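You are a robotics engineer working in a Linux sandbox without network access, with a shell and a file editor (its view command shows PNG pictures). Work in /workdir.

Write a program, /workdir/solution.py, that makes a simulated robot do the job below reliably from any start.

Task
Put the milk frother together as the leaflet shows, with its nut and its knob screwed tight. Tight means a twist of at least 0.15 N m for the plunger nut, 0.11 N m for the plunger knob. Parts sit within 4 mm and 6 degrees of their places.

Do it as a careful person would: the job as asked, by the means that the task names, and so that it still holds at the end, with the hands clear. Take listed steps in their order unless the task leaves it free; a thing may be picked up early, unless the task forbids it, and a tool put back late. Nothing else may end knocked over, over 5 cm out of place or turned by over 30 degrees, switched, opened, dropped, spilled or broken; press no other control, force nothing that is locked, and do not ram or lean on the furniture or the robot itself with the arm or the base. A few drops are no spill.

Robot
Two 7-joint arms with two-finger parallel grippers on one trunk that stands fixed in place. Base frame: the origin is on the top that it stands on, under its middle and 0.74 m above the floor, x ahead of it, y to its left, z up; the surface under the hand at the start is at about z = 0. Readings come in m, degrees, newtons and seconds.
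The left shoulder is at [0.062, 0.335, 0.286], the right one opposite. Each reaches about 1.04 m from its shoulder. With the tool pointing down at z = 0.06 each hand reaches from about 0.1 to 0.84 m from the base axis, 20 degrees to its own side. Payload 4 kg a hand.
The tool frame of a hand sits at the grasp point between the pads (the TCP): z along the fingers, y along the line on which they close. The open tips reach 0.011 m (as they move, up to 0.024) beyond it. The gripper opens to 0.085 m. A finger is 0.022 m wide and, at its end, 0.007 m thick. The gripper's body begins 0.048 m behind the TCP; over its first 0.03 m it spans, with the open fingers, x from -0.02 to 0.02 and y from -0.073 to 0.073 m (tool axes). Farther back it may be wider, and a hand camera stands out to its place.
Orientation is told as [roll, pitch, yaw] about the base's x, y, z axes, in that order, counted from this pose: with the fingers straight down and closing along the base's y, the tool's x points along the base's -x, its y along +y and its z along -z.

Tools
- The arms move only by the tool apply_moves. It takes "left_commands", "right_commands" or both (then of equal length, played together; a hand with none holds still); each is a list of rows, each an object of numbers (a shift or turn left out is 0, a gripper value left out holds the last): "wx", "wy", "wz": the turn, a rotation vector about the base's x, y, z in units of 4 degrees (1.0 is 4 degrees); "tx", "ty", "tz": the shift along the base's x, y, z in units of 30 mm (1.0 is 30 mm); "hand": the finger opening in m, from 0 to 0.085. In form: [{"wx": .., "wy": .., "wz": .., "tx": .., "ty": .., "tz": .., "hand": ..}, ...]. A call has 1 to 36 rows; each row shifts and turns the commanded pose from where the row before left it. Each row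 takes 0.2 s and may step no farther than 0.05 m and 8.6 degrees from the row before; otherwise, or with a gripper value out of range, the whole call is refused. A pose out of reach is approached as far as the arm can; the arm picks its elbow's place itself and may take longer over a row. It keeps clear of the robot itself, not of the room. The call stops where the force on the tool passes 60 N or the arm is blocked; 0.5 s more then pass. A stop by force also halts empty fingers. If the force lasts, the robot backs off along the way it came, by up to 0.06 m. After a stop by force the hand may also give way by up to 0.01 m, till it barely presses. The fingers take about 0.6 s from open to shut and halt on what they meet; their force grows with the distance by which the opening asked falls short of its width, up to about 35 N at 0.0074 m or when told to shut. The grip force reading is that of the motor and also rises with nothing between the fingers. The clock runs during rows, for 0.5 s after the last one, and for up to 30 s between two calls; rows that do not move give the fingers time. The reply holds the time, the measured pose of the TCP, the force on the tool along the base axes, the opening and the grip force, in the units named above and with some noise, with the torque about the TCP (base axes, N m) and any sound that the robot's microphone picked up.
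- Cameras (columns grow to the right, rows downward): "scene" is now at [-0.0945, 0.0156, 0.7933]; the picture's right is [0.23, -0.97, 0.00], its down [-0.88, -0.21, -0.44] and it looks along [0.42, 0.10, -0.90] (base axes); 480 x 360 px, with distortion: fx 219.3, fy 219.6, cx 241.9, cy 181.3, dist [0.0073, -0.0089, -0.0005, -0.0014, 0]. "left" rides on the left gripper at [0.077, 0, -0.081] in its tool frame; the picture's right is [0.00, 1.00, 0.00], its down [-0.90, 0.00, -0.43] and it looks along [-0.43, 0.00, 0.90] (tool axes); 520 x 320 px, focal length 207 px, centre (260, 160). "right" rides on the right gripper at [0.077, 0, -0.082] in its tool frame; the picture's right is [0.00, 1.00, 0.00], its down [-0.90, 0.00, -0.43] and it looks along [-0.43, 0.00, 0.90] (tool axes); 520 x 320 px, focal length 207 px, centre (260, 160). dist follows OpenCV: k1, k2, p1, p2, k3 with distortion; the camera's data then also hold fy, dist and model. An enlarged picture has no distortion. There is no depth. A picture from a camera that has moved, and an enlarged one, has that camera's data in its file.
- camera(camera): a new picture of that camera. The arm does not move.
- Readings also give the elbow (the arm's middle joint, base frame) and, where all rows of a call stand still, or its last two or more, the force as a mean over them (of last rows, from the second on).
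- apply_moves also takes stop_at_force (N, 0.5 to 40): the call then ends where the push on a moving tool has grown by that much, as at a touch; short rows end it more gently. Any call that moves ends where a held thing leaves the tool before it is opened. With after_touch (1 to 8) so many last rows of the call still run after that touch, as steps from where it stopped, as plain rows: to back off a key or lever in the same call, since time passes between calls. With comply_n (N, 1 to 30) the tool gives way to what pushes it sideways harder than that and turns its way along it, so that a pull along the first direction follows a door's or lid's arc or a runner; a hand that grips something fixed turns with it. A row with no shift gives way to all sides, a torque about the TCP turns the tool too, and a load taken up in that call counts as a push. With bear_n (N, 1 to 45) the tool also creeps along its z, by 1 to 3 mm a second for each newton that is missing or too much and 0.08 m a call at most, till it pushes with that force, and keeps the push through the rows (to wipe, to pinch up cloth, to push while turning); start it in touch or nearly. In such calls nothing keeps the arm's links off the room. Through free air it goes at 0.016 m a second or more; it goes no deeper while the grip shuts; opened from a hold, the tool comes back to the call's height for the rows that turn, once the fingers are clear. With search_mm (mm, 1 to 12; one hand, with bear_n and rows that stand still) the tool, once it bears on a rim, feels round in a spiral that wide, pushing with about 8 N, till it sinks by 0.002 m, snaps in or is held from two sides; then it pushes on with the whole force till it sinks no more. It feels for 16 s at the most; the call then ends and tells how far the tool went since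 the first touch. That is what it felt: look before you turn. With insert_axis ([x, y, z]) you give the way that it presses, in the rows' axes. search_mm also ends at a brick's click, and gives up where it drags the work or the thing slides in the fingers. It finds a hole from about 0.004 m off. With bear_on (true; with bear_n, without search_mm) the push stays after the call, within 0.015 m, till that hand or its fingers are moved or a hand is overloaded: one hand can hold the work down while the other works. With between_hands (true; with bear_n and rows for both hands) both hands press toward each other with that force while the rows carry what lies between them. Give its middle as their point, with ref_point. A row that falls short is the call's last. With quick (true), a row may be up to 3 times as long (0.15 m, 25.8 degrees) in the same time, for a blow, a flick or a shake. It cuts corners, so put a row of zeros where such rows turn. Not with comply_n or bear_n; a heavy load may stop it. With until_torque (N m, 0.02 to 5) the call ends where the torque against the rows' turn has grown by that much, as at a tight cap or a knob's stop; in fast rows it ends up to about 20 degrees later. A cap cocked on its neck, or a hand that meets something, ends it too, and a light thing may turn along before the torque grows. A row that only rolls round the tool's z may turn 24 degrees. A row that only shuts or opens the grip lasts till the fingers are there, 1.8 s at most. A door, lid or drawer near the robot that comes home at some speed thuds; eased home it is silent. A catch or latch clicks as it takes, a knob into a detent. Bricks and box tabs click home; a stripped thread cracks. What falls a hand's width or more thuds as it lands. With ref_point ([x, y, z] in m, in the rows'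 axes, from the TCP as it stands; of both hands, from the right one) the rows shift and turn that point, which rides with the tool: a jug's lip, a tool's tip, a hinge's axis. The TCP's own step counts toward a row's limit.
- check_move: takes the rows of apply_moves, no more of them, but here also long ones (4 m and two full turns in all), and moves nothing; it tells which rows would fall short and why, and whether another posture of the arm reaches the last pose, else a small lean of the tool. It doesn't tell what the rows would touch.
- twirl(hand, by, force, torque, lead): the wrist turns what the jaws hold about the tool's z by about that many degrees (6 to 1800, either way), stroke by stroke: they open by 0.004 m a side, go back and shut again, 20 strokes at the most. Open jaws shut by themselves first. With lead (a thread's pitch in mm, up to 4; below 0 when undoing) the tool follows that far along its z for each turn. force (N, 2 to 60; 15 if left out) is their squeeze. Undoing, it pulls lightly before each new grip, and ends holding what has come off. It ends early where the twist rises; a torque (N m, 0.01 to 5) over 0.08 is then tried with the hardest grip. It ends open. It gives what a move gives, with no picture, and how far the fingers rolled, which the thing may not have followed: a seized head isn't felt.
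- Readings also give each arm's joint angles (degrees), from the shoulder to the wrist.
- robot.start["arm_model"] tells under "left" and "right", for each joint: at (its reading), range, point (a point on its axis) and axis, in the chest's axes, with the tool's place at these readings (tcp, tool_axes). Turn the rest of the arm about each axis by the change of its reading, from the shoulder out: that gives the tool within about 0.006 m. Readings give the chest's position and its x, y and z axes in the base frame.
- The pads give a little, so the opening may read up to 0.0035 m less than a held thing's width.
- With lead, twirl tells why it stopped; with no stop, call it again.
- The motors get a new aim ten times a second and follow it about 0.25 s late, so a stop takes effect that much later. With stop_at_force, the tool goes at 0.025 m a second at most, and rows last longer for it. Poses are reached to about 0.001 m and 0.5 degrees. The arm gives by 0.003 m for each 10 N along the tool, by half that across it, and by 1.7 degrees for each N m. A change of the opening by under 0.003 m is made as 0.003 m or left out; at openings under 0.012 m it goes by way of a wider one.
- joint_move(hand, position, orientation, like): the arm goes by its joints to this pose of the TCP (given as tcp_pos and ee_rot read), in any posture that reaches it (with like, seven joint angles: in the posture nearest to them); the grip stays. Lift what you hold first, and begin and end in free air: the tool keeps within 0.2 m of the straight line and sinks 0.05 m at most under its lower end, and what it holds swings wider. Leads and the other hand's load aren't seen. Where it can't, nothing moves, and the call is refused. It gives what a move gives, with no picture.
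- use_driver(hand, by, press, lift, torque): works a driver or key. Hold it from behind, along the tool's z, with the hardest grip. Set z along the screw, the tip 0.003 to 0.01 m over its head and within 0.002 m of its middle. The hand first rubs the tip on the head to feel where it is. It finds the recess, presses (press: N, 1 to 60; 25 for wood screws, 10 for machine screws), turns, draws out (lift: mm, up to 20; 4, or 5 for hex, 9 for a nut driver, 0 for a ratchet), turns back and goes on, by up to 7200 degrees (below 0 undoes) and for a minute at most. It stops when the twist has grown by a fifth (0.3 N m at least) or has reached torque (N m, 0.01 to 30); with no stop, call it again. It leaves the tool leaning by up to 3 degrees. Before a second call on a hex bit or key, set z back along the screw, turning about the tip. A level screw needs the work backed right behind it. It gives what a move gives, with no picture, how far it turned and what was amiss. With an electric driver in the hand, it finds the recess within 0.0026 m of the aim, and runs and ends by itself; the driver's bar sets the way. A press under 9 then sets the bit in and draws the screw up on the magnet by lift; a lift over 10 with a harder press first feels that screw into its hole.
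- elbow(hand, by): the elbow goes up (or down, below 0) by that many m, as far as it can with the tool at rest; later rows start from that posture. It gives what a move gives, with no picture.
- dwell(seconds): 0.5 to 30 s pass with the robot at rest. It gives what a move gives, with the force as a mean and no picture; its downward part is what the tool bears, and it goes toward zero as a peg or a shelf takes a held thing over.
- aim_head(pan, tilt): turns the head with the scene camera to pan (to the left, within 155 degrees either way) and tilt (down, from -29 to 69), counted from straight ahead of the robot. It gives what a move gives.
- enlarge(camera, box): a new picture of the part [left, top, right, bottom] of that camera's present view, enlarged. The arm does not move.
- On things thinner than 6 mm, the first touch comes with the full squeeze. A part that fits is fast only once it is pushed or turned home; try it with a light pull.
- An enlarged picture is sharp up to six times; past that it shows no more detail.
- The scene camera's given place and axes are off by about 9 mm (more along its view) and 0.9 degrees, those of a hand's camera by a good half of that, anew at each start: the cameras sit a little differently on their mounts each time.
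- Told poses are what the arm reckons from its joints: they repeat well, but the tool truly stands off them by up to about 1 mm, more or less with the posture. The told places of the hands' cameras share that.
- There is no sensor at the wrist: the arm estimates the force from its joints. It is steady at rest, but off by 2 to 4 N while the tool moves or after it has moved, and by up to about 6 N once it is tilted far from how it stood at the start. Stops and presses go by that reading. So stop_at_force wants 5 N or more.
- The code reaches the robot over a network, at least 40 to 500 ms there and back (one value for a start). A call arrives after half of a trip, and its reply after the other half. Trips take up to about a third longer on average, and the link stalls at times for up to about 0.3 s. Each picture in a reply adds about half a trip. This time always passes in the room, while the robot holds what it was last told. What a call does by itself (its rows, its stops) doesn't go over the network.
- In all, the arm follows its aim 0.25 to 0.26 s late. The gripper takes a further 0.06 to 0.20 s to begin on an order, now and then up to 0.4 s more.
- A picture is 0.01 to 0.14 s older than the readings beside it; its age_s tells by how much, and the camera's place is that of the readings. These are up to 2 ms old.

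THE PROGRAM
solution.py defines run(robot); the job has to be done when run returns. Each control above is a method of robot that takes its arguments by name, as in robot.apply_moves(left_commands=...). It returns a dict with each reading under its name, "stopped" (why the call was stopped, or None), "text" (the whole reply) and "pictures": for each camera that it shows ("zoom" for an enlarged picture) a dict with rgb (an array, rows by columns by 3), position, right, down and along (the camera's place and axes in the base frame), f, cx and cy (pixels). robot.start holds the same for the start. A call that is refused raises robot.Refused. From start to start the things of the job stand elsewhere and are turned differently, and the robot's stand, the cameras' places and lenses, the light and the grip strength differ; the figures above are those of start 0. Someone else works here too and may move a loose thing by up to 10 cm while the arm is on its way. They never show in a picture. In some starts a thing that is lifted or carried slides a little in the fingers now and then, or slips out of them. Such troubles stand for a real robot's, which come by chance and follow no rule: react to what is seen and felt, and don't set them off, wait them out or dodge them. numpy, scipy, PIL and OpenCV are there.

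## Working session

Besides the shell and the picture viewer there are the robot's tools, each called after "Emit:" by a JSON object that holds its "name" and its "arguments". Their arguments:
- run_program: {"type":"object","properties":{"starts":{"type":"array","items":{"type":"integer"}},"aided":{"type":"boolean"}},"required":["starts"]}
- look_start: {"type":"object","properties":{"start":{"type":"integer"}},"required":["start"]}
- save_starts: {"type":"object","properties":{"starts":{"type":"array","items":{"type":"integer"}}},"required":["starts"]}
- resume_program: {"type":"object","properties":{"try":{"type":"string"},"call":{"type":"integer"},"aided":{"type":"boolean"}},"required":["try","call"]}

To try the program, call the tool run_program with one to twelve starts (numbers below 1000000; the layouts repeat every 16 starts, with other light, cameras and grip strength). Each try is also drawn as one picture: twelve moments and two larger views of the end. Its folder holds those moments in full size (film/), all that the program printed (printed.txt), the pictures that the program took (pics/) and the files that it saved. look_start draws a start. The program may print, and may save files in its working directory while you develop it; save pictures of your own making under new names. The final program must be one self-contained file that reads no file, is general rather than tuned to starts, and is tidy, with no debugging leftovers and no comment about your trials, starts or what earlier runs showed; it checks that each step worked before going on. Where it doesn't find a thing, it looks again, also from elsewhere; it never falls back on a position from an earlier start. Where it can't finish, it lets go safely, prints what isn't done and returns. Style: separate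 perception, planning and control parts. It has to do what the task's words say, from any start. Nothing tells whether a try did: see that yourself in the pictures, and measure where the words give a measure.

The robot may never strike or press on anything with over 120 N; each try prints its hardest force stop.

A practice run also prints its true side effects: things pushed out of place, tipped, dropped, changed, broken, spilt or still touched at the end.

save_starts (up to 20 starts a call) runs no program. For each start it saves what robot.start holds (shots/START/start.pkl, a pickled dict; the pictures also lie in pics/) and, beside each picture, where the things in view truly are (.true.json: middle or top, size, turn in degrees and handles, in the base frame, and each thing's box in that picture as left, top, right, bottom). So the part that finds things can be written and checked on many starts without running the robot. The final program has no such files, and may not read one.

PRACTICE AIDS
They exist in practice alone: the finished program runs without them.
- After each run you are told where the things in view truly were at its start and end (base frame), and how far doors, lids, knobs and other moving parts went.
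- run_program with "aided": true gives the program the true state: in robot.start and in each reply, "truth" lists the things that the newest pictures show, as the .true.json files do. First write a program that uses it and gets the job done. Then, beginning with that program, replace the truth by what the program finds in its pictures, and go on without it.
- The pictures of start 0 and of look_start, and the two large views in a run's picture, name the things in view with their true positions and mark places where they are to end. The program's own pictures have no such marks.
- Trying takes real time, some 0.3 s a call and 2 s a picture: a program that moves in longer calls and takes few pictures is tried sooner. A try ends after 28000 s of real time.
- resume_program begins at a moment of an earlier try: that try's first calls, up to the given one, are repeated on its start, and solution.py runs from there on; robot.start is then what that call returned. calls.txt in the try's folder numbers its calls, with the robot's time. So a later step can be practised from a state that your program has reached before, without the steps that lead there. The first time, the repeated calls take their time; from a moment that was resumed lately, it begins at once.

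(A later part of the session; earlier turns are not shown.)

```bash
cd /workdir; cat src/g_job*
```

```text
# ======================================================================================
# The job
# ======================================================================================

PITCH = 0.001               # of both threads
NUDGES = np.r_[np.zeros((2, 3)), 0.0012 * heading([0, 180, 90, 270])]       # to feel for a hole with
PRESS = 23.0                # on the wheel, so that it holds about 0.2 N m before it slips round
WEDGE_HEIGHT = 0.0375       # of the TCP over the knob's underside, with the fingertips on its shoulder
KNOB_TWIST = 0.1            # the least that the wrist reads of the twist of a tight knob at rest (N m)


class Job:
    def __init__(self, robot):
        self.rig = Rig(robot)
        self.scene, self.planner, self.lookout = self.rig.scene, self.rig.planner, Lookout(self.rig)
        self.arm = self.held = self.grasp = None       # the arm, the part free in its hand, its pose there

    def steps(self):
        """What is to be done, in the leaflet's order."""
        yield 'find the parts', self.find_parts
        yield 'put the plunger into the jug', lambda: self.fit(PLUNGER, self.into_jug)
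        for name in (COARSE, SPACER, FINE, NUT):
            yield f'put the {name} on the rod', lambda name=name: self.fit(name, self.onto_rod)
        yield 'screw the nut tight', self.screw_nut
        yield 'put the plunger back into the jug', lambda: self.fit(LOADED, self.into_jug)
        yield 'put the lid on', lambda: self.fit(LID, self.onto_rod)
        yield 'screw the knob on tight', self.screw_knob

    def find_parts(self):
        for arm in self.rig.arms.values():
            arm.go(shifted(arm.pose, (0.36 - origin(arm.pose)[2]) * UP))
        self.lookout.survey()
        jug = origin(self.lookout.whereabouts(JUG))
        for side in SIDES:
            if side not in self.lookout.sides:
                self.lookout.calibrate(side)
        self.lookout.correct_survey(jug)

    # ---------------------------------------------------------------- Taking and putting down

    def best_pick(self, name, sides):
        place = self.scene.things[name]
        return self.planner.pick(sides, name, place) or self.planner.pick(SIDES, name, place)

    def approach(self, name, sides):
        """Bring a hand to where it is ready to take a loose part; return it with its plan."""
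        for detours in range(8):
            place = self.lookout.whereabouts(name)
            plan = self.best_pick(name, sides)
            if plan is None:
                arm = self.lookout.visit(origin(place), TRAVEL_HEIGHT)
                if arm is None:
                    self.lookout.doubt(name)
                elif name in self.scene.things:
                    self.lookout.inspect(arm, name)
                continue
            arm = self.rig.begin(plan, f'reach the {name}')
            arm.grip(PARTS[name].as_it_lies(place).width + FINGER_ROOM)
            self.lookout.glance(arm.camera, origin(place), 0.3)
            if name not in self.scene.things or length(origin(self.scene.things[name]) - origin(place)) > 0.025:
                continue
            arm.go(plan.stations[1])
            if self.lookout.inspect(arm, name):
                plan = self.planner.pick([arm.side], name, self.scene.things[name], near=arm.pose)
                if (plan is not None and np.abs(plan.joints - arm.joints)[[2, 4, 6]].max() < 45
                        and plan.cost < (self.best_pick(name, sides) or plan).cost + 3 + 6 * detours):
                    return arm, plan
            arm.go(raised(arm.pose))
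        raise Trouble(f'no way was found to take the {name}')

    def take(self, arm, name, place, stations):
        """Shut the hand on a part and lift it."""
        part = PARTS[name].as_it_lies(place)
        above, ready, tool = stations
        if abs(arm.opening - part.width - FINGER_ROOM) > 0.005:
            arm.grip(part.width + FINGER_ROOM)
        arm.settle(ready, backed(tool, 0.015))
        if arm.touch(tool, 0.003):
            if length(origin(arm.pose) - origin(tool)) > 0.003:
                raise Trouble(f'the hand met something on its way to the {name}')
            arm.go(backed(arm.pose, 0.001))
        arm.grip(SHUT)
        if not arm.holds(part):
            raise Trouble(f'the hand missed the {name}')
        self.arm, self.held, self.grasp = arm, part, np.linalg.inv(arm.pose) @ place
        self.lookout.forget(name)
        arm.go(ready, above, step=0.015)
        self.check_grasp()

    def check_grasp(self):
        self.grasp = self.lookout.see_grasp(self.arm, self.held, self.grasp)
        if self.held.reversible and self.grasp[2, 2] > 0:
            self.grasp = turned(self.grasp, 180 * self.grasp[:3, 0], carry(self.grasp, [self.held.middle * UP])[0])

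    def well_held(self):
        """Whether the part is held the way to fit it, and not merely by its end."""
        deep = carry(self.grasp, [self.held.grip * UP])[0, 2] < FINGERTIP + 0.004
        return self.held is PARTS[self.held.name] and deep and angle(self.grasp[:3, 2], -UP) <= self.held.lean

    def pick(self, name, sides):
        """Take a loose part in one of these hands. If it lies badly for that, it is first stood on the board."""
        for _ in range(6):
            if self.held is None:
                arm, plan = self.approach(name, sides)
                self.take(arm, name, self.scene.things[name], plan.stations)
            if self.well_held() and self.arm.side in sides:
                return self.arm
            self.set_down()
        raise Trouble(f'the {name} could not be taken straight')

    def set_down(self, *wished):
        """Stand the held part on the board, at the spot wished for if it can be."""
        arm, part = self.arm, self.held
        choices = [spot[None] for spot in wished] + [self.planner.free_spots(0.18)[:12:2], self.planner.free_spots(0.3)]
        plans = (self.planner.set_down(arm.side, part, self.grasp, spots) for spots in choices)
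        plan = next(filter(None, plans), None)
        self.rig.begin(plan, f'put the {part.name} down')
        tool = plan.stations[1]
        arm.go(shifted(tool, 0.04 * UP))
        arm.lower(tool)
        spot = origin(tool @ self.grasp) * FLAT
        self.lookout.know(part.name, upright(spot + self.scene.ground(spot) * UP))
        self.held = None
        arm.withdraw()

    # ---------------------------------------------------------------- Fitting

    def fit(self, name, put):
        """Take a part, unless it is in its place already, put it there and see that it is there."""
        if name in self.lookout.leads or self.held is not None:
            arm = self.pick(name, self.planner.fitters(PARTS[name]) or SIDES)
            put(arm)
            self.held = None
            if angle(arm.pose[:3, 2], -UP) > 12 or not self.lookout.in_place(arm, name):
                self.lookout.lose(name)
        if name in self.lookout.leads:
            raise Trouble(f'the {name} is not in its place')

    def go_to_jug(self, part):
        """Go to where the camera sees past a held part to the jug; return that pose."""
        for _ in range(4):
            self.rig.begin(self.planner.fitting(self.arm.side, part, self.grasp), f'fit the {part.name}')
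            if part.name == KNOB:
                tip = origin(self.scene.things[PLUNGER]) + ROD_LENGTH * UP
                self.arm.wind_to(-WRIST_END)
                self.arm.go(aimed(self.arm.pose, tip, ROD_IN_VIEW))
            if self.lookout.see_jug(self.arm):
                return self.arm.pose
        raise Trouble('the jug does not stay in its place')

    def tool_for(self, foot):
        """The tool pose, turned as little as may be, that has the held part upright at that place."""
        self.check_grasp()
        if not self.well_held():
            raise Trouble(f'the {self.held.name} has moved in the fingers')
        return pose(foot, axes(UP, (self.arm.pose @ self.grasp)[:3, 0])) @ np.linalg.inv(self.grasp)

    def into_jug(self, arm):
        self.go_to_jug(self.held)
        floor = origin(self.scene.things[JUG]) + JUG_FLOOR * UP
        tool = self.tool_for(floor)
        arm.settle(shifted(tool, (RIM_HEIGHT + 0.03) * UP), shifted(tool, (RIM_HEIGHT + 0.012) * UP))
        arm.lower(tool)
        if origin(arm.pose)[2] > origin(tool)[2] + 0.015:
            raise Trouble(f'the {self.held.name} did not go down into the jug')
        arm.release()
        arm.go(raised(arm.pose), aimed(tool, floor + ROD_LENGTH * UP, ROD_IN_VIEW))

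    def start_on_rod(self, arm):
        """Set the held part's bore over the rod's tip; return the pose from which the rod was seen."""
        outlook = self.go_to_jug(self.held)
        for nudge in NUDGES:
            tip = self.lookout.see_rod_in_jug(arm) + ROD_LENGTH * UP
            tool = self.tool_for(tip + nudge)
            arm.settle(shifted(tool, 0.02 * UP), shifted(tool, 0.003 * UP))
            arm.touch(shifted(tool, -0.009 * UP))
            if origin(arm.pose)[2] < origin(tool)[2] - 0.003:
                return outlook
            arm.go(shifted(tool, 0.02 * UP), outlook)
        raise Trouble(f'the {self.held.name} does not go onto the rod')

    def onto_rod(self, arm):
        """Take a part down the rod and through the middle of the jug's mouth, and let it slide to its seat."""
        outlook = self.start_on_rod(arm)
        start = arm.pose
        mouth = shifted(start, origin(self.scene.things[JUG]) + (RIM_HEIGHT + 0.006) * UP - origin(start @ self.grasp))
        arm.touch(mouth, 0.005)
        for nudge in NUDGES:
            arm.touch(shifted(mouth, nudge), 0.005)
            caught = arm.touch(shifted(mouth, nudge - (0.018 if self.held.name == LID else 0.023) * UP), 0.002)
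            if self.held.name == LID or not caught:
                arm.release()
                arm.go(shifted(start, 0.03 * UP), outlook)
                return
        raise Trouble(f'the {self.held.name} does not go into the jug')

    # ---------------------------------------------------------------- The nut

    def out_of_jug(self, side):
        for _ in range(4):
            plan = self.planner.pick([side], LOADED, self.scene.things[PLUNGER])
            arm = self.rig.begin(plan, 'reach the rod')
            arm.grip(PARTS[LOADED].width + FINGER_ROOM)
            if self.lookout.see_jug(arm):
                before = origin(self.scene.things[PLUNGER])
                foot = self.lookout.see_rod_in_jug(arm)
                self.take(arm, LOADED, upright(foot), shifted(plan.stations, foot - before))
                return
        raise Trouble('the jug does not stay in its place')

    def hands_to_plunger(self):
        """Stand the plunger where both hands get at it; return the hand above it and the other hand's plan."""
        for _ in range(4):
            if self.held is not None:
                self.set_down()
            out = LOADED in self.lookout.leads
            pair = self.planner.two_hands(origin(self.lookout.whereabouts(LOADED))) if out else None
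            if pair is None:
                side, spot = self.planner.workplace(self.scene.things[LOADED if out else PLUNGER])
                if out:
                    self.pick(LOADED, [side])
                else:
                    self.out_of_jug(side)
                self.set_down(spot)
                continue
            before = origin(self.scene.things[LOADED])
            self.rig.begin(pair[1], 'reach the nut')
            top = self.rig.start(self.planner.twirl(pair[0].side, before, past=True), 'reach the rod')
            self.lookout.glance(top.camera, before, 0.3)
            if LOADED in self.scene.things and self.lookout.inspect(top, LOADED):
                shift = origin(self.scene.things[LOADED]) - before
                if length(shift) < 0.008:
                    return top, replace(pair[1], stations=shifted(pair[1].stations, shift))
        raise Trouble('the plunger could not be stood where both hands get at it')

    def screw_nut(self):
        """One hand holds the nut while the other turns the rod up through it; then the nut is turned tight."""
        top, wrench = self.hands_to_plunger()
        side = self.rig.arms[wrench.side]
        _, ready, at_nut = wrench.stations[:3]
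        foot = origin(self.scene.things[LOADED])
        side.grip(PARTS[NUT].width + FINGER_ROOM)
        side.go(ready)
        nut = self.lookout.see_from_side(side, NUT, foot + (SEATS[NUT] + NUT_THREAD / 2) * UP, 0.004, 0.004)
        side.settle(shifted(at_nut, nut - foot - (SEATS[NUT] + NUT_THREAD) * UP))
        self.grip_nut(side)
        self.run_nut_down(top, side, foot)
        self.turn_nut_tight(top, side, foot)
        top.withdraw()
        side.go(ready, wrench.stations[0])

    def grip_nut(self, arm):
        arm.grip(SHUT)
        if not arm.holds(PARTS[NUT]):
            raise Trouble('the hand missed the nut')

    def run_nut_down(self, top, side, foot):
        """The sieves rise with each stroke until they meet the nut."""
        top.grip(0.016)
        top.wind_to(WRIST_END)
        foot = self.lookout.see_rod(top, foot)
        tool = pose(foot + (ROD_LENGTH - 0.004) * UP, axes(-UP, top.pose[:3, 0]))
        top.settle(backed(tool, 0.04), tool)
        fine, idle = foot + SEATS[FINE] * UP, 0
        for _ in range(14):
            top.grip(SHUT)
            top.spin(2 * WRIST_END, PITCH * 2 * WRIST_END / 360)
            top.grip(0.016)
            before, fine = fine, self.lookout.see_from_side(side, FINE, fine, 0.002, 0.002)
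            idle = idle + 1 if fine[2] - before[2] < PITCH / 3 else 0
            if idle >= 2 and self.lookout.nut_gap(side, fine) < 0.0015:
                return
            top.wind_to(WRIST_END)
        raise Trouble('the nut does not run down its thread')

    def turn_nut_tight(self, top, side, foot):
        """The rod is pressed down so that the wheel holds on the board. The nut is tight when it turns that along."""
        top.go(backed(top.pose, 0.045))
        top.grip(SHUT)
        side.touch(shifted(side.pose, -(NUT_THREAD + 0.002) * UP), 0.001)
        side.grip(PARTS[NUT].width + 0.01)
        foot = self.lookout.see_rod(top, foot)
        top.settle(shifted(pose(foot, top.pose[:3, :3]), (ROD_LENGTH + FINGERTIP + 0.002) * UP))
        start, slipped = side.pose, 0.0
        with top.pressing(PRESS, top.upthrust()):
            bearing = self.lookout.see_mesh(top, foot)
            for _ in range(8):
                self.grip_nut(side)
                arc = turned(side.pose, np.linspace(0, -WRENCH_TURN, 7)[:, None] * UP, foot)
                side.move(rows_along(arc))
                side.grip(PARTS[NUT].width + 0.01)
                side.settle(*arc[::-3], start)
                before, bearing = bearing, self.lookout.see_mesh(top, foot)
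                slipped += (before - bearing + 45) % 90 - 45
                if slipped > 45:
                    return
        raise Trouble('the nut does not get tight')

    # ---------------------------------------------------------------- The knob

    def start_knob(self, arm):
        outlook = self.start_on_rod(arm)
        self.held = None
        self.turn_knob(arm)
        arm.go(raised(arm.pose), outlook)

    def turn_knob(self, arm):
        """One stroke. A light push keeps the plunger from turning along."""
        arm.grip(SHUT)
        arm.sink(0.002)
        arm.wind_to(WRIST_END, -PITCH * 2 * WRIST_END / 360)
        arm.release()

    def turn_knob_tight(self, arm, knob):
        """The fingertips press on the knob's shoulder, so that the wheel holds in the jug; tell whether it is tight."""
        arm.settle(pose(knob + WEDGE_HEIGHT * UP, axes(-UP, arm.pose[:3, 0])))
        unloaded = arm.upthrust()
        arm.grip(SHUT)
        with arm.pressing(PRESS, unloaded):
            arm.spin(-45, step=5)
            twist, gripped = arm.twist(), arm.holds(PARTS[KNOB])
            arm.grip(PARTS[KNOB].width + 0.012)
        return gripped and twist - arm.twist() > KNOB_TWIST

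    def screw_knob(self):
        """The knob sinks with each stroke until it is on its seat."""
        self.fit(KNOB, self.start_knob)
        arm, part = self.arm, PARTS[KNOB]
        self.go_to_jug(part)
        arm.grip(part.width + 0.012)
        knob, heights = self.lookout.see_knob(arm), []
        while knob is not None and len(heights) < 16:
            heights.append(knob[2] - origin(self.scene.things[PLUNGER])[2] - SEATS[KNOB])
            if len(heights) < 4 or heights[-3] - heights[-1] > 0.7 * PITCH or heights[-1] > 0.002:
                tool = pose(knob + (part.grip - part.reach + FINGERTIP) * UP, axes(-UP, arm.pose[:3, 0]))
                arm.settle(backed(tool, 0.035 * (len(heights) == 1)), tool)
                self.turn_knob(arm)
            elif self.turn_knob_tight(arm, knob):
                arm.withdraw()
                return
            knob = self.lookout.see_knob_round(arm, knob)
        arm.withdraw()
        self.lookout.lose(KNOB)
        raise Trouble('the knob does not get tight')

    # ---------------------------------------------------------------- Trouble

    def let_go(self):
        """Put down what is held, take both hands out of the way and see where the jug stands."""
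        if self.held is not None and self.arm.holds(self.held):
            with reported():
                self.arm.go(raised(self.arm.pose, self.held.name))
                self.set_down()
        for arm in sorted(self.rig.arms.values(), key=lambda arm: -origin(arm.pose)[2]):
            with reported():
                arm.withdraw()
        if self.held is not None and not self.arm.holds(self.held):
            self.lookout.lose(self.held.name)
            self.held = None
        with reported():
            self.rig.retire()

    def attempt(self, task, step):
        for _ in range(6):
            with reported(f'Trying to {task}: '):
                step()
                return True
            self.let_go()
        return False


@contextmanager
def reported(preface=''):
    try:
        yield
    except Trouble as trouble:
        print(f'{preface}{trouble}')


def run(robot):
    job = Job(robot)
    steps = list(job.steps())
    while steps and job.attempt(*steps[0]):
        del steps[0]
    print('Not done: ' + '; '.join(task for task, _ in steps) if steps else 'The frother is put together.')
```

```bash
cd /workdir; cat src/f_lookout*
```

```text
# ======================================================================================
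# Looking: the cameras keep the scene up to date
# ======================================================================================

# The share of an outline that a picture has to bear out: of a bare circle, a part in the open, a part on the rod.
CLEAR, SURE, FAINT = 0.5, 0.4, 0.22


class Lookout:
    def __init__(self, rig):
        self.rig, self.scene = rig, rig.scene
        self.leads = {name: [] for name in PARTS if name != LOADED}     # of loose parts: (score, middle)
        self.misses = []        # (name, place) where a close look found nothing
        self.sides = []         # the arms whose cameras are calibrated

    def middle(self, name):
        return carry(self.scene.things[name], [PARTS[name].middle * UP])[0]

    def know(self, name, place):
        self.scene.things[name] = place
        self.leads[name] = [(1.0, self.middle(name))]

    def forget(self, name):
        """A part no longer lies where it did."""
        self.leads.pop(name, None)
        self.scene.things.pop(name, None)
        if name == LOADED:
            self.scene.things.pop(PLUNGER, None)

    def doubt(self, name):
        """A part is not where it was thought to be."""
        middle = self.middle(name)
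        self.misses.append((name, middle))
        self.leads[name] = [lead for lead in self.leads[name] if length(lead[1] - middle) > 0.02]
        del self.scene.things[name]
        self.follow_leads(name)

    def follow_leads(self, name):
        """Take a part to be where it was seen best."""
        if self.leads[name]:
            middle = max(self.leads[name], key=lambda lead: lead[0])[1]
            if name not in self.scene.things or length((middle - self.middle(name)) * FLAT) > 0.012:
                foot = middle * FLAT + self.scene.ground(middle) * UP
                self.scene.things[name] = upright(foot)

    def in_sight(self, view, name, middle):
        """Whether neither the robot nor another thing stands between the camera and a part at that place."""
        line = np.c_[middle + np.linspace(0, 0.8, 50)[:, None] * (view.eye - middle), np.zeros(50)]
        return gap(line, self.rig.balls()) > 0 and (name == JUG or self.scene.room_to_things(line, (name,)) > 0)

    def glance(self, camera, point, span):
        """Look round a point for all the loose parts. The jug, once measured, is left to closer looks."""
        view = camera.look(point, span)
        grid = table_grid(point, 0.7 * span)
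        for name, leads in self.leads.items():
            if name == JUG and len(self.sides) == len(SIDES):
                continue
            for index, (score, middle) in enumerate(leads):
                searched = np.abs(middle - point)[:2].max() < 0.7 * span - 0.05 and view.shows(middle)
                if searched and self.in_sight(view, name, middle):
                    leads[index] = (score / 2, middle)
            for score, middle in sightings(view, name, grid):
                score *= 1 if self.in_sight(view, name, middle) else 0.4
                score *= 0.3 ** sum(length(middle - miss) < 0.02 for missed, miss in self.misses if missed == name)
                if self.scene.off_board(middle) < 0.25 and (name == JUG or self.scene.backdrop.depth(middle) < 0.02):
                    leads.append((score, middle))
            leads[:] = [lead for lead in leads if lead[0] > (0.04 if name == PLUNGER else 0.1)]
            self.follow_leads(name)
        if PLUNGER in self.leads and not self.well_seen(PLUNGER):
            self.see_toppled(view, grid)

    def scan(self):
        for point in carry(self.scene.board.place, [(along, 0, 0) for along in (0, -0.27, 0.27)]):
            self.glance(self.rig.head, point, 0.45)

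    def survey(self):
        """Find the board and the parts with the head's camera, turning the head where need be."""
        for pan in (None, 20, -20, 60, -60):
            if pan is not None:
                self.rig.link.call('aim_head', pan=pan, tilt=60)
            view = self.rig.head.look()
            try:
                board = Board(view)
            except Trouble:
                continue
            feet = [(*arm.chain.foot, 0.13) for arm in self.rig.arms.values()]
            self.scene.lay_out(board, Backdrop(view, board), np.r_[feet, self.rig.balls()])
            self.scan()
            return
        raise Trouble('the board is not in view')

    def visit(self, point, height=0.33):
        """Look at a place with whichever hand gets there best."""
        plan = self.rig.planner.look(self.sides or SIDES, point, height)
        if plan is None or not self.rig.make_room(plan):
            return None
        arm = self.rig.start(plan, 'look round')
        self.glance(arm.camera, point, 0.35)
        return arm

    def well_seen(self, name):
        return any(score > PARTS[name].plain for score, _ in self.leads[name])

    def check_lead(self, name):
        """Go and look at the place where a part is thought to be."""
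        arm = self.visit(self.middle(name) * FLAT)
        if name in self.scene.things and not self.well_seen(name):
            if arm is None or name == JUG:
                self.doubt(name)
            else:
                self.inspect(arm, name)

    def whereabouts(self, name):
        """Where a loose part is; while that is in doubt, the head and then the hands search the table."""
        if not self.well_seen(name):
            self.scan()
        places = [(0, 0), (0.25, 0), (-0.25, 0), (0, -0.2), (0.3, -0.2), (-0.3, -0.2), (0.42, 0.1), (-0.42, 0.1)]
        for point in carry(self.scene.board.place, np.c_[places, np.zeros(len(places))]):
            if name in self.scene.things and not self.well_seen(name):
                self.check_lead(name)
            if self.well_seen(name):
                return self.scene.things[name]
            self.visit(point)
        self.misses = [miss for miss in self.misses if miss[0] != name]
        raise Trouble(f'the {name} is nowhere to be seen')

    def peer(self):
        """Look down into the jug with an empty hand; return its arm."""
        for _ in range(3):
            arm = self.rig.begin(self.rig.planner.peer(self.sides), 'look into the jug')
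            if self.see_jug(arm):
                return arm
        raise Trouble('the jug does not stay in its place')

    def lose(self, name):
        """A part has left the hand. Unless it is in its place in the jug, it has to be searched for."""
        self.forget(name)
        self.leads[name] = []
        with suppress(Trouble):
            if self.in_place(self.peer(), name):
                del self.leads[name]

    def inspect(self, arm, name):
        """Look closely at a loose part; tell whether it is there."""
        middle = self.middle(name)
        view = arm.camera.look(middle, 2 * PARTS[name].radius + 0.04)
        seen = [view.slide(seen, middle[2]) for _, seen in sightings(view, name, table_grid(middle, 0.04))]
        for guess in seen[:2] + [middle]:
            place, score = lying_place(view, name, guess)
            if score > SURE:
                self.know(name, place)
                return True
        if name == PLUNGER and self.see_toppled(arm.camera.look(middle, 0.34), table_grid(middle, 0.2)):
            return True
        self.doubt(name)
        return False

    def see_toppled(self, view, grid):
        """Tell whether the plunger is seen lying on its side."""
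        guesses = list(ways_to_topple(view, grid))
        if PLUNGER in self.scene.things and self.scene.things[PLUNGER][2, 2] < 0:
            guesses.append(self.scene.things[PLUNGER])
        if guesses:
            places, scores = fit([view], TOPPLED, np.array(guesses), np.diag([0.003, 0.003, 0.001]), 1.5, 0.004)
            if scores.max() > (SURE + FAINT) / 2:
                self.know(PLUNGER, places[np.argmax(scores)])
                return True
        return False

    def rim_middles(self, view, middle, reach):
        return [view.slide(seen, self.scene.ground(seen) + RIM_HEIGHT)
                for _, seen in sightings(view, JUG, table_grid(middle, reach))[:3]]

    def calibrate(self, side):
        """Find how a hand's camera truly sits, from five pictures of the jug's rim."""
        for _ in range(4):
            before = origin(self.whereabouts(JUG))
            plan = self.rig.planner.calibration(side)
            arm = self.rig.begin(plan, 'look at the jug')
            arm.grip(0.085)
            self.glance(arm.camera, before + 0.05 * UP, 0.3)
            shift = origin(self.whereabouts(JUG)) - before
            if length(shift) > 0.035 or length(origin(arm.pose) - origin(plan.stations[0])) > 0.01:
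                continue
            rim, views, middles = before + shift + RIM_HEIGHT * UP, [], []
            for station in plan.stations:
                arm.go(shifted(station, shift))
                views.append(arm.camera.look(rim, 0.16))
                middles.append((self.rim_middles(views[-1], rim, 0.07) + [rim])[0])
            mount, rim, share = fit_rim(views, middles, np.repeat([5, 0.6], 3))
            if share > 0.15:
                arm.camera.mount = mount
                for view in views:
                    view.camera = view.camera @ mount
                foot = rim - RIM_HEIGHT * UP
                self.know(JUG, pose(foot, rotation(handle_bearing(views, foot) * UP)))
                self.sides.append(side)
                return
        raise Trouble(f'the {side} camera did not get a good view of the jug')

    def correct_survey(self, jug):
        """Shift the board and the leaflet by what the head's camera was off at the jug."""
        shift = (origin(self.scene.things[JUG]) - jug) * FLAT
        if length(shift) < 0.035:
            self.scene.board.place = self.scene.backdrop.place = shifted(self.scene.board.place, shift)

    def see_jug(self, arm):
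        """Look at the jug from close above; tell whether it stands near where it was thought to."""
        jug = self.scene.things[JUG]
        for span in (0.17, 0.4):
            view = arm.camera.look(origin(jug) + RIM_HEIGHT * UP, span)
            foot = self.jug_foot(view, origin(jug), span / 2)
            if foot is not None:
                moved = length(foot - origin(jug)) > 0.01
                frame = rotation(handle_bearing([view], foot) * UP) if moved else jug[:3, :3]
                self.know(JUG, pose(foot, frame))
                if PLUNGER not in self.leads and PLUNGER in self.scene.things:
                    self.scene.things[PLUNGER] = shifted(self.scene.things[PLUNGER], foot - origin(jug))
                return not moved
        raise Trouble('the jug is not in view')

    def jug_foot(self, view, near, reach):
        """Where the jug stands, told by the lid on it or by its rim."""
        if not self.leads.get(LID):
            seat, middle = (JUG_FLOOR + SEATS[LID]) * UP, LID_FLANGE.middle * UP
            seen = [view.slide(seen, self.scene.ground(seen) + seat[2] + middle[2])
                    for _, seen in sightings(view, LID, table_grid(near, reach) + seat)]
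            for guess in [near + seat + middle] + seen[:3]:
                foot, score = standing_place([view], LID_FLANGE, guess - middle, 0.004, 0)
                if score > CLEAR:
                    return foot - seat
        rim = near + RIM_HEIGHT * UP
        for middle in self.rim_middles(view, rim, reach) + [rim]:
            _, middle, share = fit_rim([view], [middle], np.full(6, 0.001))
            if share > 0.2:
                return middle - RIM_HEIGHT * UP
        return None

    def see_rod(self, arm, foot):
        """The foot of the plunger, told by its tip, when it stands near that place."""
        view = arm.camera.look(foot + ROD_LENGTH * UP, 0.03)
        foot, score = standing_place([view], ROD_END, foot, 0.005, 0)
        if score < SURE:
            raise Trouble('the tip of the rod is not in view')
        return foot

    def see_rod_in_jug(self, arm):
        foot = self.see_rod(arm, origin(self.scene.things[JUG]) + JUG_FLOOR * UP)
        self.scene.things[PLUNGER] = upright(foot)
        return foot

    def in_place(self, arm, name):
        """Whether a part is where it belongs in the jug, for a hand that looks straight down into that."""
        if name == KNOB:
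            return self.see_knob(arm) is not None
        try:
            foot = self.see_rod_in_jug(arm)
        except Trouble:
            return False
        if name in (PLUNGER, LOADED):
            return True
        seat = foot + SEATS[name] * UP
        view = arm.camera.look(seat, 0.11)
        if name == LID:
            return standing_place([view], LID_FLANGE, seat, 0.004, 0)[1] > CLEAR
        heights = [0] if name == NUT else np.arange(0, 0.07, 0.01)
        return any(colour_round_rod(view, seat + height * UP) == PARTS[name].colour for height in heights)

    def see_from_side(self, arm, name, near, across, along):
        """Where a part on the rod is, for a hand that looks from the side."""
        part = PARTS[name]
        view = arm.camera.look(near + part.middle * UP, 2 * part.radius + 0.01)
        seen, score = standing_place([view], part, near, across, along, behind_fingers(arm.pose, arm.opening, view.eye))
        if score < FAINT:
            raise Trouble(f'the {name} is not in view on the rod')
        return seen

    def nut_gap(self, arm, sieve):
        nut = self.see_from_side(arm, NUT, sieve + (SEATS[NUT] - SEATS[FINE] + NUT_THREAD / 2) * UP, 0.002, 0.004)
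        return nut[2] - sieve[2] - (SEATS[NUT] - SEATS[FINE])

    def see_mesh(self, arm, foot):
        """How the fine sieve is turned on the plunger that stands there."""
        middle = foot + (SEATS[FINE] + PARTS[FINE].disc / 2) * UP
        return mesh_bearing(arm.camera.look(middle, 0.075), middle)

    def see_knob(self, arm):
        """Where the knob is on the rod, or None."""
        near = origin(self.scene.things[PLUNGER]) + (SEATS[KNOB] + 0.003) * UP
        view = arm.camera.look(near + PARTS[KNOB].middle * UP, 0.05)
        knob, score = standing_place([view], PARTS[KNOB], near, 0.001, 0.004)
        return knob if score > SURE else None

    def see_knob_round(self, arm, near):
        """The same from two sides, while the wrist goes back round the knob."""
        views = []
        for wrist in (0, -WRIST_END):
            arm.wind_to(wrist)
            views.append(arm.camera.look(near + PARTS[KNOB].middle * UP, 0.05))
        knob, score = standing_place(views, PARTS[KNOB], near, 0.002, 0.002)
        return knob if score > SURE else None

    def see_grasp(self, arm, part, grasp):
        """The pose in the tool frame of a held part that had this one."""
        tool = arm.pose
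        if arm.holds(part):
            view = arm.camera.look(carry(tool @ grasp, [part.middle * UP])[0], 2 * part.radius + 0.02)
            place, score = held_place(view, part, tool @ grasp, tool, arm.opening)
            if score > SURE:
                return np.linalg.inv(tool) @ place
        raise Trouble(f'the {part.name} is not in the hand as it should be')
```

```bash
cd /workdir; cat src/a_geometry* src/b_parts* src/c1_find*
```

```text
"""Put a milk frother together as its leaflet shows.

Order of work: plunger into the jug; coarse sieve, spacer, fine sieve and nut onto its rod; the nut
screwed tight (for this the plunger comes out of the jug and goes back in); lid; knob screwed tight.

The file has five parts: geometry, perception, planning, control and the job itself.
Lengths are in metres, angles in degrees and forces in newtons. A pose is a 4 x 4 matrix in the
base frame. Functions on poses and points take whole arrays of them.
"""
from contextlib import contextmanager, suppress
from dataclasses import dataclass, replace
from functools import cached_property

import cv2
import numpy as np
from scipy.linalg import block_diag
from scipy.optimize import least_squares
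from scipy.spatial import ConvexHull
from scipy.spatial.distance import cdist
from scipy.spatial.transform import Rotation

# ======================================================================================
# Geometry
# ======================================================================================

UP = np.array([0.0, 0.0, 1.0])
FLAT = np.array([1.0, 1.0, 0.0])
TOOL_DOWN = np.diag([-1.0, 1.0, -1.0])


class Trouble(Exception):
    """A step did not work."""


def length(v):
    return np.linalg.norm(v, axis=-1)


def unit(v):
    v = np.asarray(v, float)
    return v / (length(v)[..., None] + 1e-12)


def dot(a, b):
    return np.sum(a * b, axis=-1)


def angle(a, b):
    return np.degrees(np.arccos(np.clip(dot(unit(a), unit(b)), -1, 1)))


def heading(azimuth):
    a = np.radians(azimuth)
    return np.stack([np.cos(a), np.sin(a), np.zeros_like(a)], -1)


def rotation(vector):
    """Rotation matrices from rotation vectors in degrees."""
    vector = np.asarray(vector, float)
    matrices = Rotation.from_rotvec(vector.reshape(-1, 3), degrees=True).as_matrix()
    return matrices.reshape(vector.shape + (3,))


def turn_between(start, end):
    """Rotation vectors, in degrees and base axes, that take one orientation to another."""
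    change = end[..., :3, :3] @ np.swapaxes(start[..., :3, :3], -1, -2)
    vectors = Rotation.from_matrix(change.reshape(-1, 3, 3)).as_rotvec(degrees=True)
    return vectors.reshape(change.shape[:-1])


def axes(z, x_hint):
    """Orientation with the given z axis and its x axis as near to the hint as may be."""
    z = unit(z)
    x = unit(x_hint - z * dot(z, x_hint)[..., None])
    return np.stack(np.broadcast_arrays(x, np.cross(z, x), z), -1)


def axes_round(z):
    """Some orientation with the given z axis."""
    return axes(z, np.eye(3)[np.argmin(np.abs(z))])


def pose(position, orientation):
    position = np.asarray(position, float)
    result = np.zeros(np.broadcast_shapes(position.shape[:-1], orientation.shape[:-2]) + (4, 4))
    result[..., :3, :3], result[..., :3, 3], result[..., 3, 3] = orientation, position, 1
    return result


def upright(position):
    return pose(position, np.eye(3))


def origin(poses):
    return poses[..., :3, 3]


def carry(poses, points):
    """Base-frame places of points that are given in the frame of each pose."""
    return np.asarray(points) @ np.swapaxes(poses[..., :3, :3], -1, -2) + origin(poses)[..., None, :]


def shifted(poses, shift):
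    return pose(origin(poses) + shift, poses[..., :3, :3])


def backed(poses, distance):
    """Tool poses drawn back along the fingers."""
    return shifted(poses, -distance * poses[..., :3, 2])


def turned(poses, vector, pivot):
    spin = rotation(vector)
    lever = (spin @ (origin(poses) - pivot)[..., None])[..., 0]
    return pose(pivot + lever, spin @ poses[..., :3, :3])


def between(start, end, count):
    """Evenly spaced poses after `start` up to `end`, along a new axis before the matrices."""
    share = np.arange(1, count + 1)[:, None] / count
    positions = origin(start)[..., None, :] + share * (origin(end) - origin(start))[..., None, :]
    spin = rotation(share * turn_between(start, end)[..., None, :])
    return pose(positions, spin @ start[..., None, :3, :3])


def route(*stations, step=0.03, turn=8.0):
    """Poses in short steps through the stations, the first station included."""
    stations = np.broadcast_arrays(*stations)
    legs = [stations[0][..., None, :, :]]
    for start, end in zip(stations, stations[1:]):
        steps = max(length(origin(end) - origin(start)).max() / step,
                    length(turn_between(start, end)).max() / turn)
        legs.append(between(start, end, max(1, int(np.ceil(steps)))))
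    return np.concatenate(legs, -3)


# The parts. Each has its own frame: the origin in the middle of its underside, z along its bore.

JUG, PLUNGER, COARSE, SPACER = 'jug', 'plunger', 'coarse sieve', 'spacer'
FINE, NUT, LID, KNOB = 'fine sieve', 'nut', 'lid', 'knob'
LOADED = 'plunger with its sieves'


@dataclass(frozen=True)
class Part:
    name: str
    drums: tuple            # cylinders that hold it: radius, bottom, top
    rings: tuple            # what tells it from afar: kind of surface, radius, height, whether it is there
    middle: float           # the height at which those rings place it
    plain: float            # the score from which those rings leave no doubt
    profile: tuple          # its outline from the bottom up: radius, height
    marks: tuple            # circles on its faces: radius, height, which way the face looks
    grip: float = 0.0       # height of the middle of the stretch that the pads take
    reach: float = 0.0      # how far the fingertips may go below that
    width: float = 0.0      # its width there
    disc: float = 0.0       # top of the disc that the fingertips stay above
    lean: float = 4.0       # how far the hand may lean from its axis to fit it, or to right it
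    tilts: tuple = ()       # at which it may come to rest, other than upright
    drops: tuple = (0, 10, 20, 30)      # tilts at which it may be put down
    slant: float = 66.0     # how far from the vertical the hand may be to put it down
    fallen: dict = None     # what differs for taking it when it has fallen over
    reversible: bool = False

    @property
    def radius(self):
        return max(drum[0] for drum in self.drums)

    @property
    def colour(self):
        return self.rings[0][0]

    def as_it_lies(self, place):
        return replace(self, **self.fallen) if self.fallen and angle(place[:3, 2], UP) > 45 else self


def sieve(name, colour):
    """One that lies on its hub is taken across its rim, turned on edge and let fall the right way up."""
    return Part(name, drums=((0.034, 0, 0.004), (0.010, 0.004, 0.011)),
                rings=((colour, 0.031, 0.004, True), (colour, 0.006, 0.010, True), (colour, 0.042, 0, False)),
                middle=0.004, plain=0.55,
                profile=((0.0338, 0), (0.0338, 0.0034), (0.0098, 0.0034), (0.0098, 0.0107)),
                marks=((0.0288, 0.0034, 1), (0.0032, 0.011, 1), (0.0288, 0, -1), (0.0098, 0, -1), (0.0032, 0, -1)),
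                grip=0.0075, reach=0.0025, width=0.020, disc=0.004, lean=37, tilts=(14, 166, 180),
                fallen=dict(grip=0.002, width=0.0676, disc=0, lean=127, drops=(55, 60, 65, 70, 180)))


def collar(name, colour, radius, height, chamfer, reach):
    return Part(name, drums=((radius, 0, height),),
                rings=((colour, 0.6 * radius, height / 2, True), ('ground', radius + 0.009, height / 2, True)),
                middle=height / 2, plain=0.75,
                profile=((radius - chamfer, 0), (radius, chamfer), (radius, height - chamfer),
                         (radius - chamfer, height)),
                marks=((0.0033, 0, -1), (0.0033, height, 1)),
                grip=height / 2, reach=reach, width=2 * radius, lean=37, tilts=(20, 40, 65, 90), reversible=True)


PARTS = {part.name: part for part in (
    Part(JUG, drums=((0.039, 0, 0.105),),
         rings=(('grey', 0.018, 0.105, True), ('grey', 0.033, 0.105, True), ('gleam', 0.0385, 0.105, True),
                ('gleam', 0.032, 0.105, False), ('ground', 0.046, 0.105, True)),
         middle=0.105, plain=0.28, profile=(), marks=()),
    Part(PLUNGER, drums=((0.033, 0, 0.004), (0.003, 0.004, 0.150)),
         rings=(('grey', 0.031, 0.004, True), ('gleam', 0.031, 0.004, True), ('grey', 0.004, 0.004, True),
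                ('ground', 0.022, 0.004, True), ('ground', 0.039, 0.004, True)),
         middle=0.004, plain=0.35, profile=((0.0327, 0), (0.0327, 0.003)), marks=((0.02885, 0.003, 1),),
         grip=0.136, reach=0.014, width=0.006, lean=25,
         fallen=dict(grip=0.09, reach=0.006, lean=95, slant=106, drops=(0, 10, 20, 101))),
    Part(LOADED, drums=((0.034, 0, 0.030), (0.013, 0.030, 0.057), (0.003, 0.057, 0.150)),
         rings=(('blue', 0.031, 0.029, True), ('blue', 0.042, 0.029, False), ('blue', 0.006, 0.029, False)),
         middle=0.029, plain=0.55, profile=((0.0338, 0.026), (0.0338, 0.0294)), marks=((0.0288, 0.0294, 1),),
         grip=0.136, reach=0.014, width=0.006, lean=12),
    sieve(COARSE, 'red'),
    collar(SPACER, 'yellow', 0.009, 0.011, chamfer=0.0006, reach=0.0035),
    sieve(FINE, 'blue'),
    collar(NUT, 'black', 0.0128, 0.014, chamfer=0.001, reach=0.0045),
    Part(LID, drums=((0.036, 0, 0.008), (0.041, 0.008, 0.011), (0.012, 0.011, 0.027)),
         rings=(('black', 0.012, 0.011, True), ('black', 0.024, 0.011, True), ('black', 0.034, 0.011, True),
                ('gleam', 0.042, 0.011, False), ('ground', 0.048, 0.011, True)),
         middle=0.011, plain=0.65, profile=((0.041, 0.008), (0.041, 0.0108), (0.0117, 0.0145), (0.0117, 0.0265)),
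         marks=((0.0038, 0.027, 1),), grip=0.021, reach=0.0055, width=0.024, disc=0.0145, lean=37, tilts=(14,)),
    Part(KNOB, drums=((0.015, 0, 0.026),), rings=(('wood', 0.004, 0.011, True), ('wood', 0.010, 0.011, True)),
         middle=0.012, plain=0.48,
         profile=((0.009, 0), (0.0135, 0.0048), (0.015, 0.012), (0.0135, 0.020), (0.0085, 0.0248), (0.0005, 0.026)),
         marks=((0.0033, 0, -1),), grip=0.012, reach=0.008, width=0.030, tilts=(47, 78, 101, 136, 172),
         drops=(0, 10, 20, 30, 60, 90)))}
ROD_END = replace(PARTS[PLUNGER], middle=0.150, profile=((0.003, 0.138), (0.003, 0.148), (0.002, 0.150)), marks=())
TOPPLED = replace(PARTS[PLUNGER], middle=0.075, profile=PARTS[PLUNGER].profile + ((0.003, 0.003), (0.003, 0.150)))
LID_FLANGE = replace(PARTS[LID], profile=PARTS[LID].profile[:2], marks=())
ROD_LENGTH = 0.150
SEATS = {COARSE: 0.004, SPACER: 0.015, FINE: 0.026, NUT: 0.037, LID: 0.093, KNOB: 0.139}     # up the plunger
NUT_THREAD = 0.006          # how far above its seat the nut meets its thread
MESH_PITCH = 0.0019         # of the fine sieve
BOARD_TOP = 0.010
JUG_FLOOR = 0.004
RIM_RADIUS = 0.03847
RIM_HEIGHT = 0.105
HANDLE = (0.056, 0.022, 0.015, 0.100)       # distance from the jug's axis, radius, bottom, top

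# ======================================================================================
# Perception
# ======================================================================================

# Colours, as the logarithms of red over green and of blue over green.
HUES = {'grey': (0.04, -0.01), 'green': (-0.19, -0.20), 'wood': (0.25, -0.33),
        'red': (0.62, -0.03), 'yellow': (0.28, -0.85), 'blue': (-0.25, 0.36)}
CELL = 0.002                # of the maps that show the table from above


def hues(rgb):
    logs = np.log(rgb + 4)
    return logs[..., ::2] - logs[..., 1:2]


def white_balanced(rgb):
    """The picture without its colour cast; most of any picture is grey, green or wood."""
    off = hues(cv2.blur(rgb, (5, 5))[::6, ::6]).reshape(-1, 1, 2) - np.float32(list(HUES.values())[:3])
    red, blue = np.median(off[np.arange(len(off)), length(off).argmin(1)], 0)
    return rgb * np.exp(np.float32([-red, 0, -blue]))


class View:
    """A picture with its camera."""

    def __init__(self, picture, mount=np.eye(4)):
        self.told = pose(picture['position'], axes(picture['along'], picture['right']))
        self.camera = self.told @ mount
        self.rgb = white_balanced(np.asarray(picture['rgb'], np.float32))
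        self.focal, self.centre = picture['f'], np.array([picture['cx'], picture['cy']])
        self.size = np.array(self.rgb.shape[1::-1])
        self.blurs = {}

    @property
    def eye(self):
        return origin(self.camera)

    def project(self, points):
        local = (points - self.eye) @ self.camera[:3, :3]
        return self.centre + self.focal * local[..., :2] / np.maximum(local[..., 2:], 1e-3)

    def shows(self, points):
        pixels = self.project(points)
        return ((pixels > 1) & (pixels < self.size - 2)).all(-1)

    def sample(self, image, points, outside=cv2.BORDER_CONSTANT):
        """The values of an image of this view at points in space."""
        pixels = self.project(points).reshape(-1, 2).astype(np.float32)
        padded = np.resize(pixels, (len(pixels) // 1024 + 1, 1024, 2))
        values = cv2.remap(image, padded, None, cv2.INTER_LINEAR, borderMode=outside)
        return values.reshape(-1, *image.shape[2:])[:len(pixels)].reshape(points.shape[:-1] + image.shape[2:])

    def blurred(self, width):
        width = max(0.8, round(float(width) * 2) / 2)
        if width not in self.blurs:
            self.blurs[width] = cv2.GaussianBlur(self.rgb, (0, 0), width)
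        return self.blurs[width]

    def slide(self, point, height):
        """The point at that height which is seen in the same place."""
        return self.eye + (point - self.eye) * ((height - self.eye[2]) / (point[..., 2] - self.eye[2]))[..., None]

    @cached_property
    def kinds(self):
        """For each kind of surface, how much each pixel looks like it (0 to 1)."""
        logs = np.log(self.blurred(0.8) + 4)
        nearness = -np.sum((hues(self.blurred(0.8))[..., None, :] - np.float32(list(HUES.values()))) ** 2, -1) / 0.02
        shares = np.exp(nearness - nearness.max(-1, keepdims=True))
        kinds = dict(zip(HUES, np.moveaxis(shares / shares.sum(-1, keepdims=True), -1, 0).copy()))
        kinds['ground'] = kinds['green'] + kinds['wood']
        light = logs.max(-1)
        usual = np.average(light, weights=kinds['ground'] + 1e-6)
        kinds['black'] = kinds['grey'] * np.clip((usual - light - 0.05) / 0.3, 0, 1)
        lines = cv2.morphologyEx(logs.min(-1), cv2.MORPH_TOPHAT, np.ones((9, 9), np.uint8))
        kinds['gleam'] = cv2.dilate(np.clip(lines / 0.25, 0, 1), np.ones((2, 2), np.uint8))
        return {kind: np.float32(image) for kind, image in kinds.items()}


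def table_grid(middle, half_width, frame=np.eye(3)):
    steps = np.arange(-half_width, half_width, CELL)
    return middle * FLAT + steps[:, None, None] * frame[:, 0] + steps[None, :, None] * frame[:, 1]


def ring_mean(image, radius):
    size = int(radius / CELL) + 2
    rows, columns = np.mgrid[-size:size + 1, -size:size + 1]
    ring = np.clip(1 - np.abs(np.hypot(rows, columns) - radius / CELL), 0, None)
    return cv2.filter2D(image, -1, np.float32(ring / ring.sum()), borderType=cv2.BORDER_CONSTANT)


def line_mean(image, bearing, aside):
    ends = (np.outer((-0.06, 0.06), heading(bearing)) + aside * heading(bearing + 90))[:, 1::-1] / CELL
    line = cv2.line(np.zeros((71, 71), np.float32), *np.int32(np.round(35 + ends)).tolist(), 1)
    return cv2.filter2D(image, -1, line / line.sum(), borderType=cv2.BORDER_CONSTANT)


def roundness(view, centres, radius):
    """How well the picture shows the outline of a ball at each of these places."""
    sight = np.swapaxes(axes(centres - view.eye, view.camera[:3, 0]), -1, -2)
    outward, along = (heading(np.arange(start, start + 360, 18)) @ sight for start in (0, 90))
    outline, contrasts = centres[..., None, :] + radius * outward, []
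    for way in (outward, along):
        before, after = (view.sample(view.blurred(0.8), outline + step * way, cv2.BORDER_REPLICATE)
                         for step in (-0.0013, 0.0013))
        contrasts.append(length(after - before) / (before.mean(-1) + 20))
    across, along = contrasts
    return np.mean((across - along) / (across + along + 0.05), -1)


def sightings(view, name, grid):
    """Where on the table a part may be, as (score, the middle of the part), best first."""
    part, scores = PARTS[name], np.ones(grid.shape[:2], np.float32)
    for kind, radius, height, wanted in part.rings:
        seen = view.sample(view.kinds[kind], grid + (height + BOARD_TOP / 2) * UP)
        share = np.clip(ring_mean(seen, radius), 0, 1)
        scores *= share if wanted else 1 - share
    middles = grid + (part.middle + BOARD_TOP / 2) * UP
    if name == KNOB:
        scores[scores < 0.4] = 0
        scores[scores > 0] *= roundness(view, middles[scores > 0], part.radius)
    smooth = cv2.GaussianBlur(scores, (0, 0), 1.5) if part.reversible else scores
    peaks = np.argwhere((smooth == cv2.dilate(smooth, np.ones((15, 15), np.uint8))) & (scores > 0.03))
    found = [(float(scores[row, column]), middles[row, column]) for row, column in peaks]
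    return sorted(found, key=lambda sighting: -sighting[0])[:8]


class Board:
    """The green board: x along it, y towards the back of the table."""

    def __init__(self, view):
        grid = table_grid(np.array([0.35, 0.0, 0.0]), 0.7) + BOARD_TOP * UP
        green = cv2.morphologyEx(np.uint8(view.sample(view.kinds['green'], grid) > 0.5),
                                 cv2.MORPH_OPEN, np.ones((9, 9), np.uint8))
        count, labels, stats, _ = cv2.connectedComponentsWithStats(cv2.dilate(green, np.ones((21, 21), np.uint8)))
        if count < 2:
            raise Trouble('the board is not in view')
        points = grid[(labels == 1 + stats[1:, cv2.CC_STAT_AREA].argmax()) & (green > 0)] * FLAT
        frames = rotation(np.arange(-180, 0, 0.5)[:, None] * UP)
        low, high = np.percentile(points[::5] @ frames, (0.3, 99.7), axis=1)
        spans = (high - low)[:, :2]
        best = np.argmin(spans.prod(-1) + (spans[:, 0] < spans[:, 1]))
        self.place = pose(frames[best] @ (low + high)[best] / 2, frames[best])
        self.half_size = spans[best] / 2


class Backdrop:
    """Where the free table ends behind the board: at the leaflet's foot, or else at the wall."""

    HALF_WIDTH = 0.6

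    def __init__(self, view, board):
        self.place = board.place
        grid = table_grid(origin(board.place), self.HALF_WIDTH, board.place[:3, :3])
        covered = cv2.medianBlur(np.uint8(view.sample(1 - view.kinds['ground'], grid) > 0.5), 25)
        self.bare = grid[::5, ::5][covered[::5, ::5] == 0]
        covered = cv2.morphologyEx(covered, cv2.MORPH_OPEN, np.ones((55, 21), np.uint8))
        behind = np.arange(covered.shape[1]) * CELL - self.HALF_WIDTH
        feet = np.where(covered & (behind > board.half_size[1]), behind, self.HALF_WIDTH).min(1)
        self.feet = cv2.erode(feet[None], np.ones((1, 41), np.uint8))[0]

    def depth(self, points):
        """How far points are behind that line."""
        local = (points[..., :3] - origin(self.place)) @ self.place[:3, :2]
        return local[..., 1] - np.interp((local[..., 0] + self.HALF_WIDTH) / CELL,
                                         np.arange(len(self.feet)), self.feet)
```

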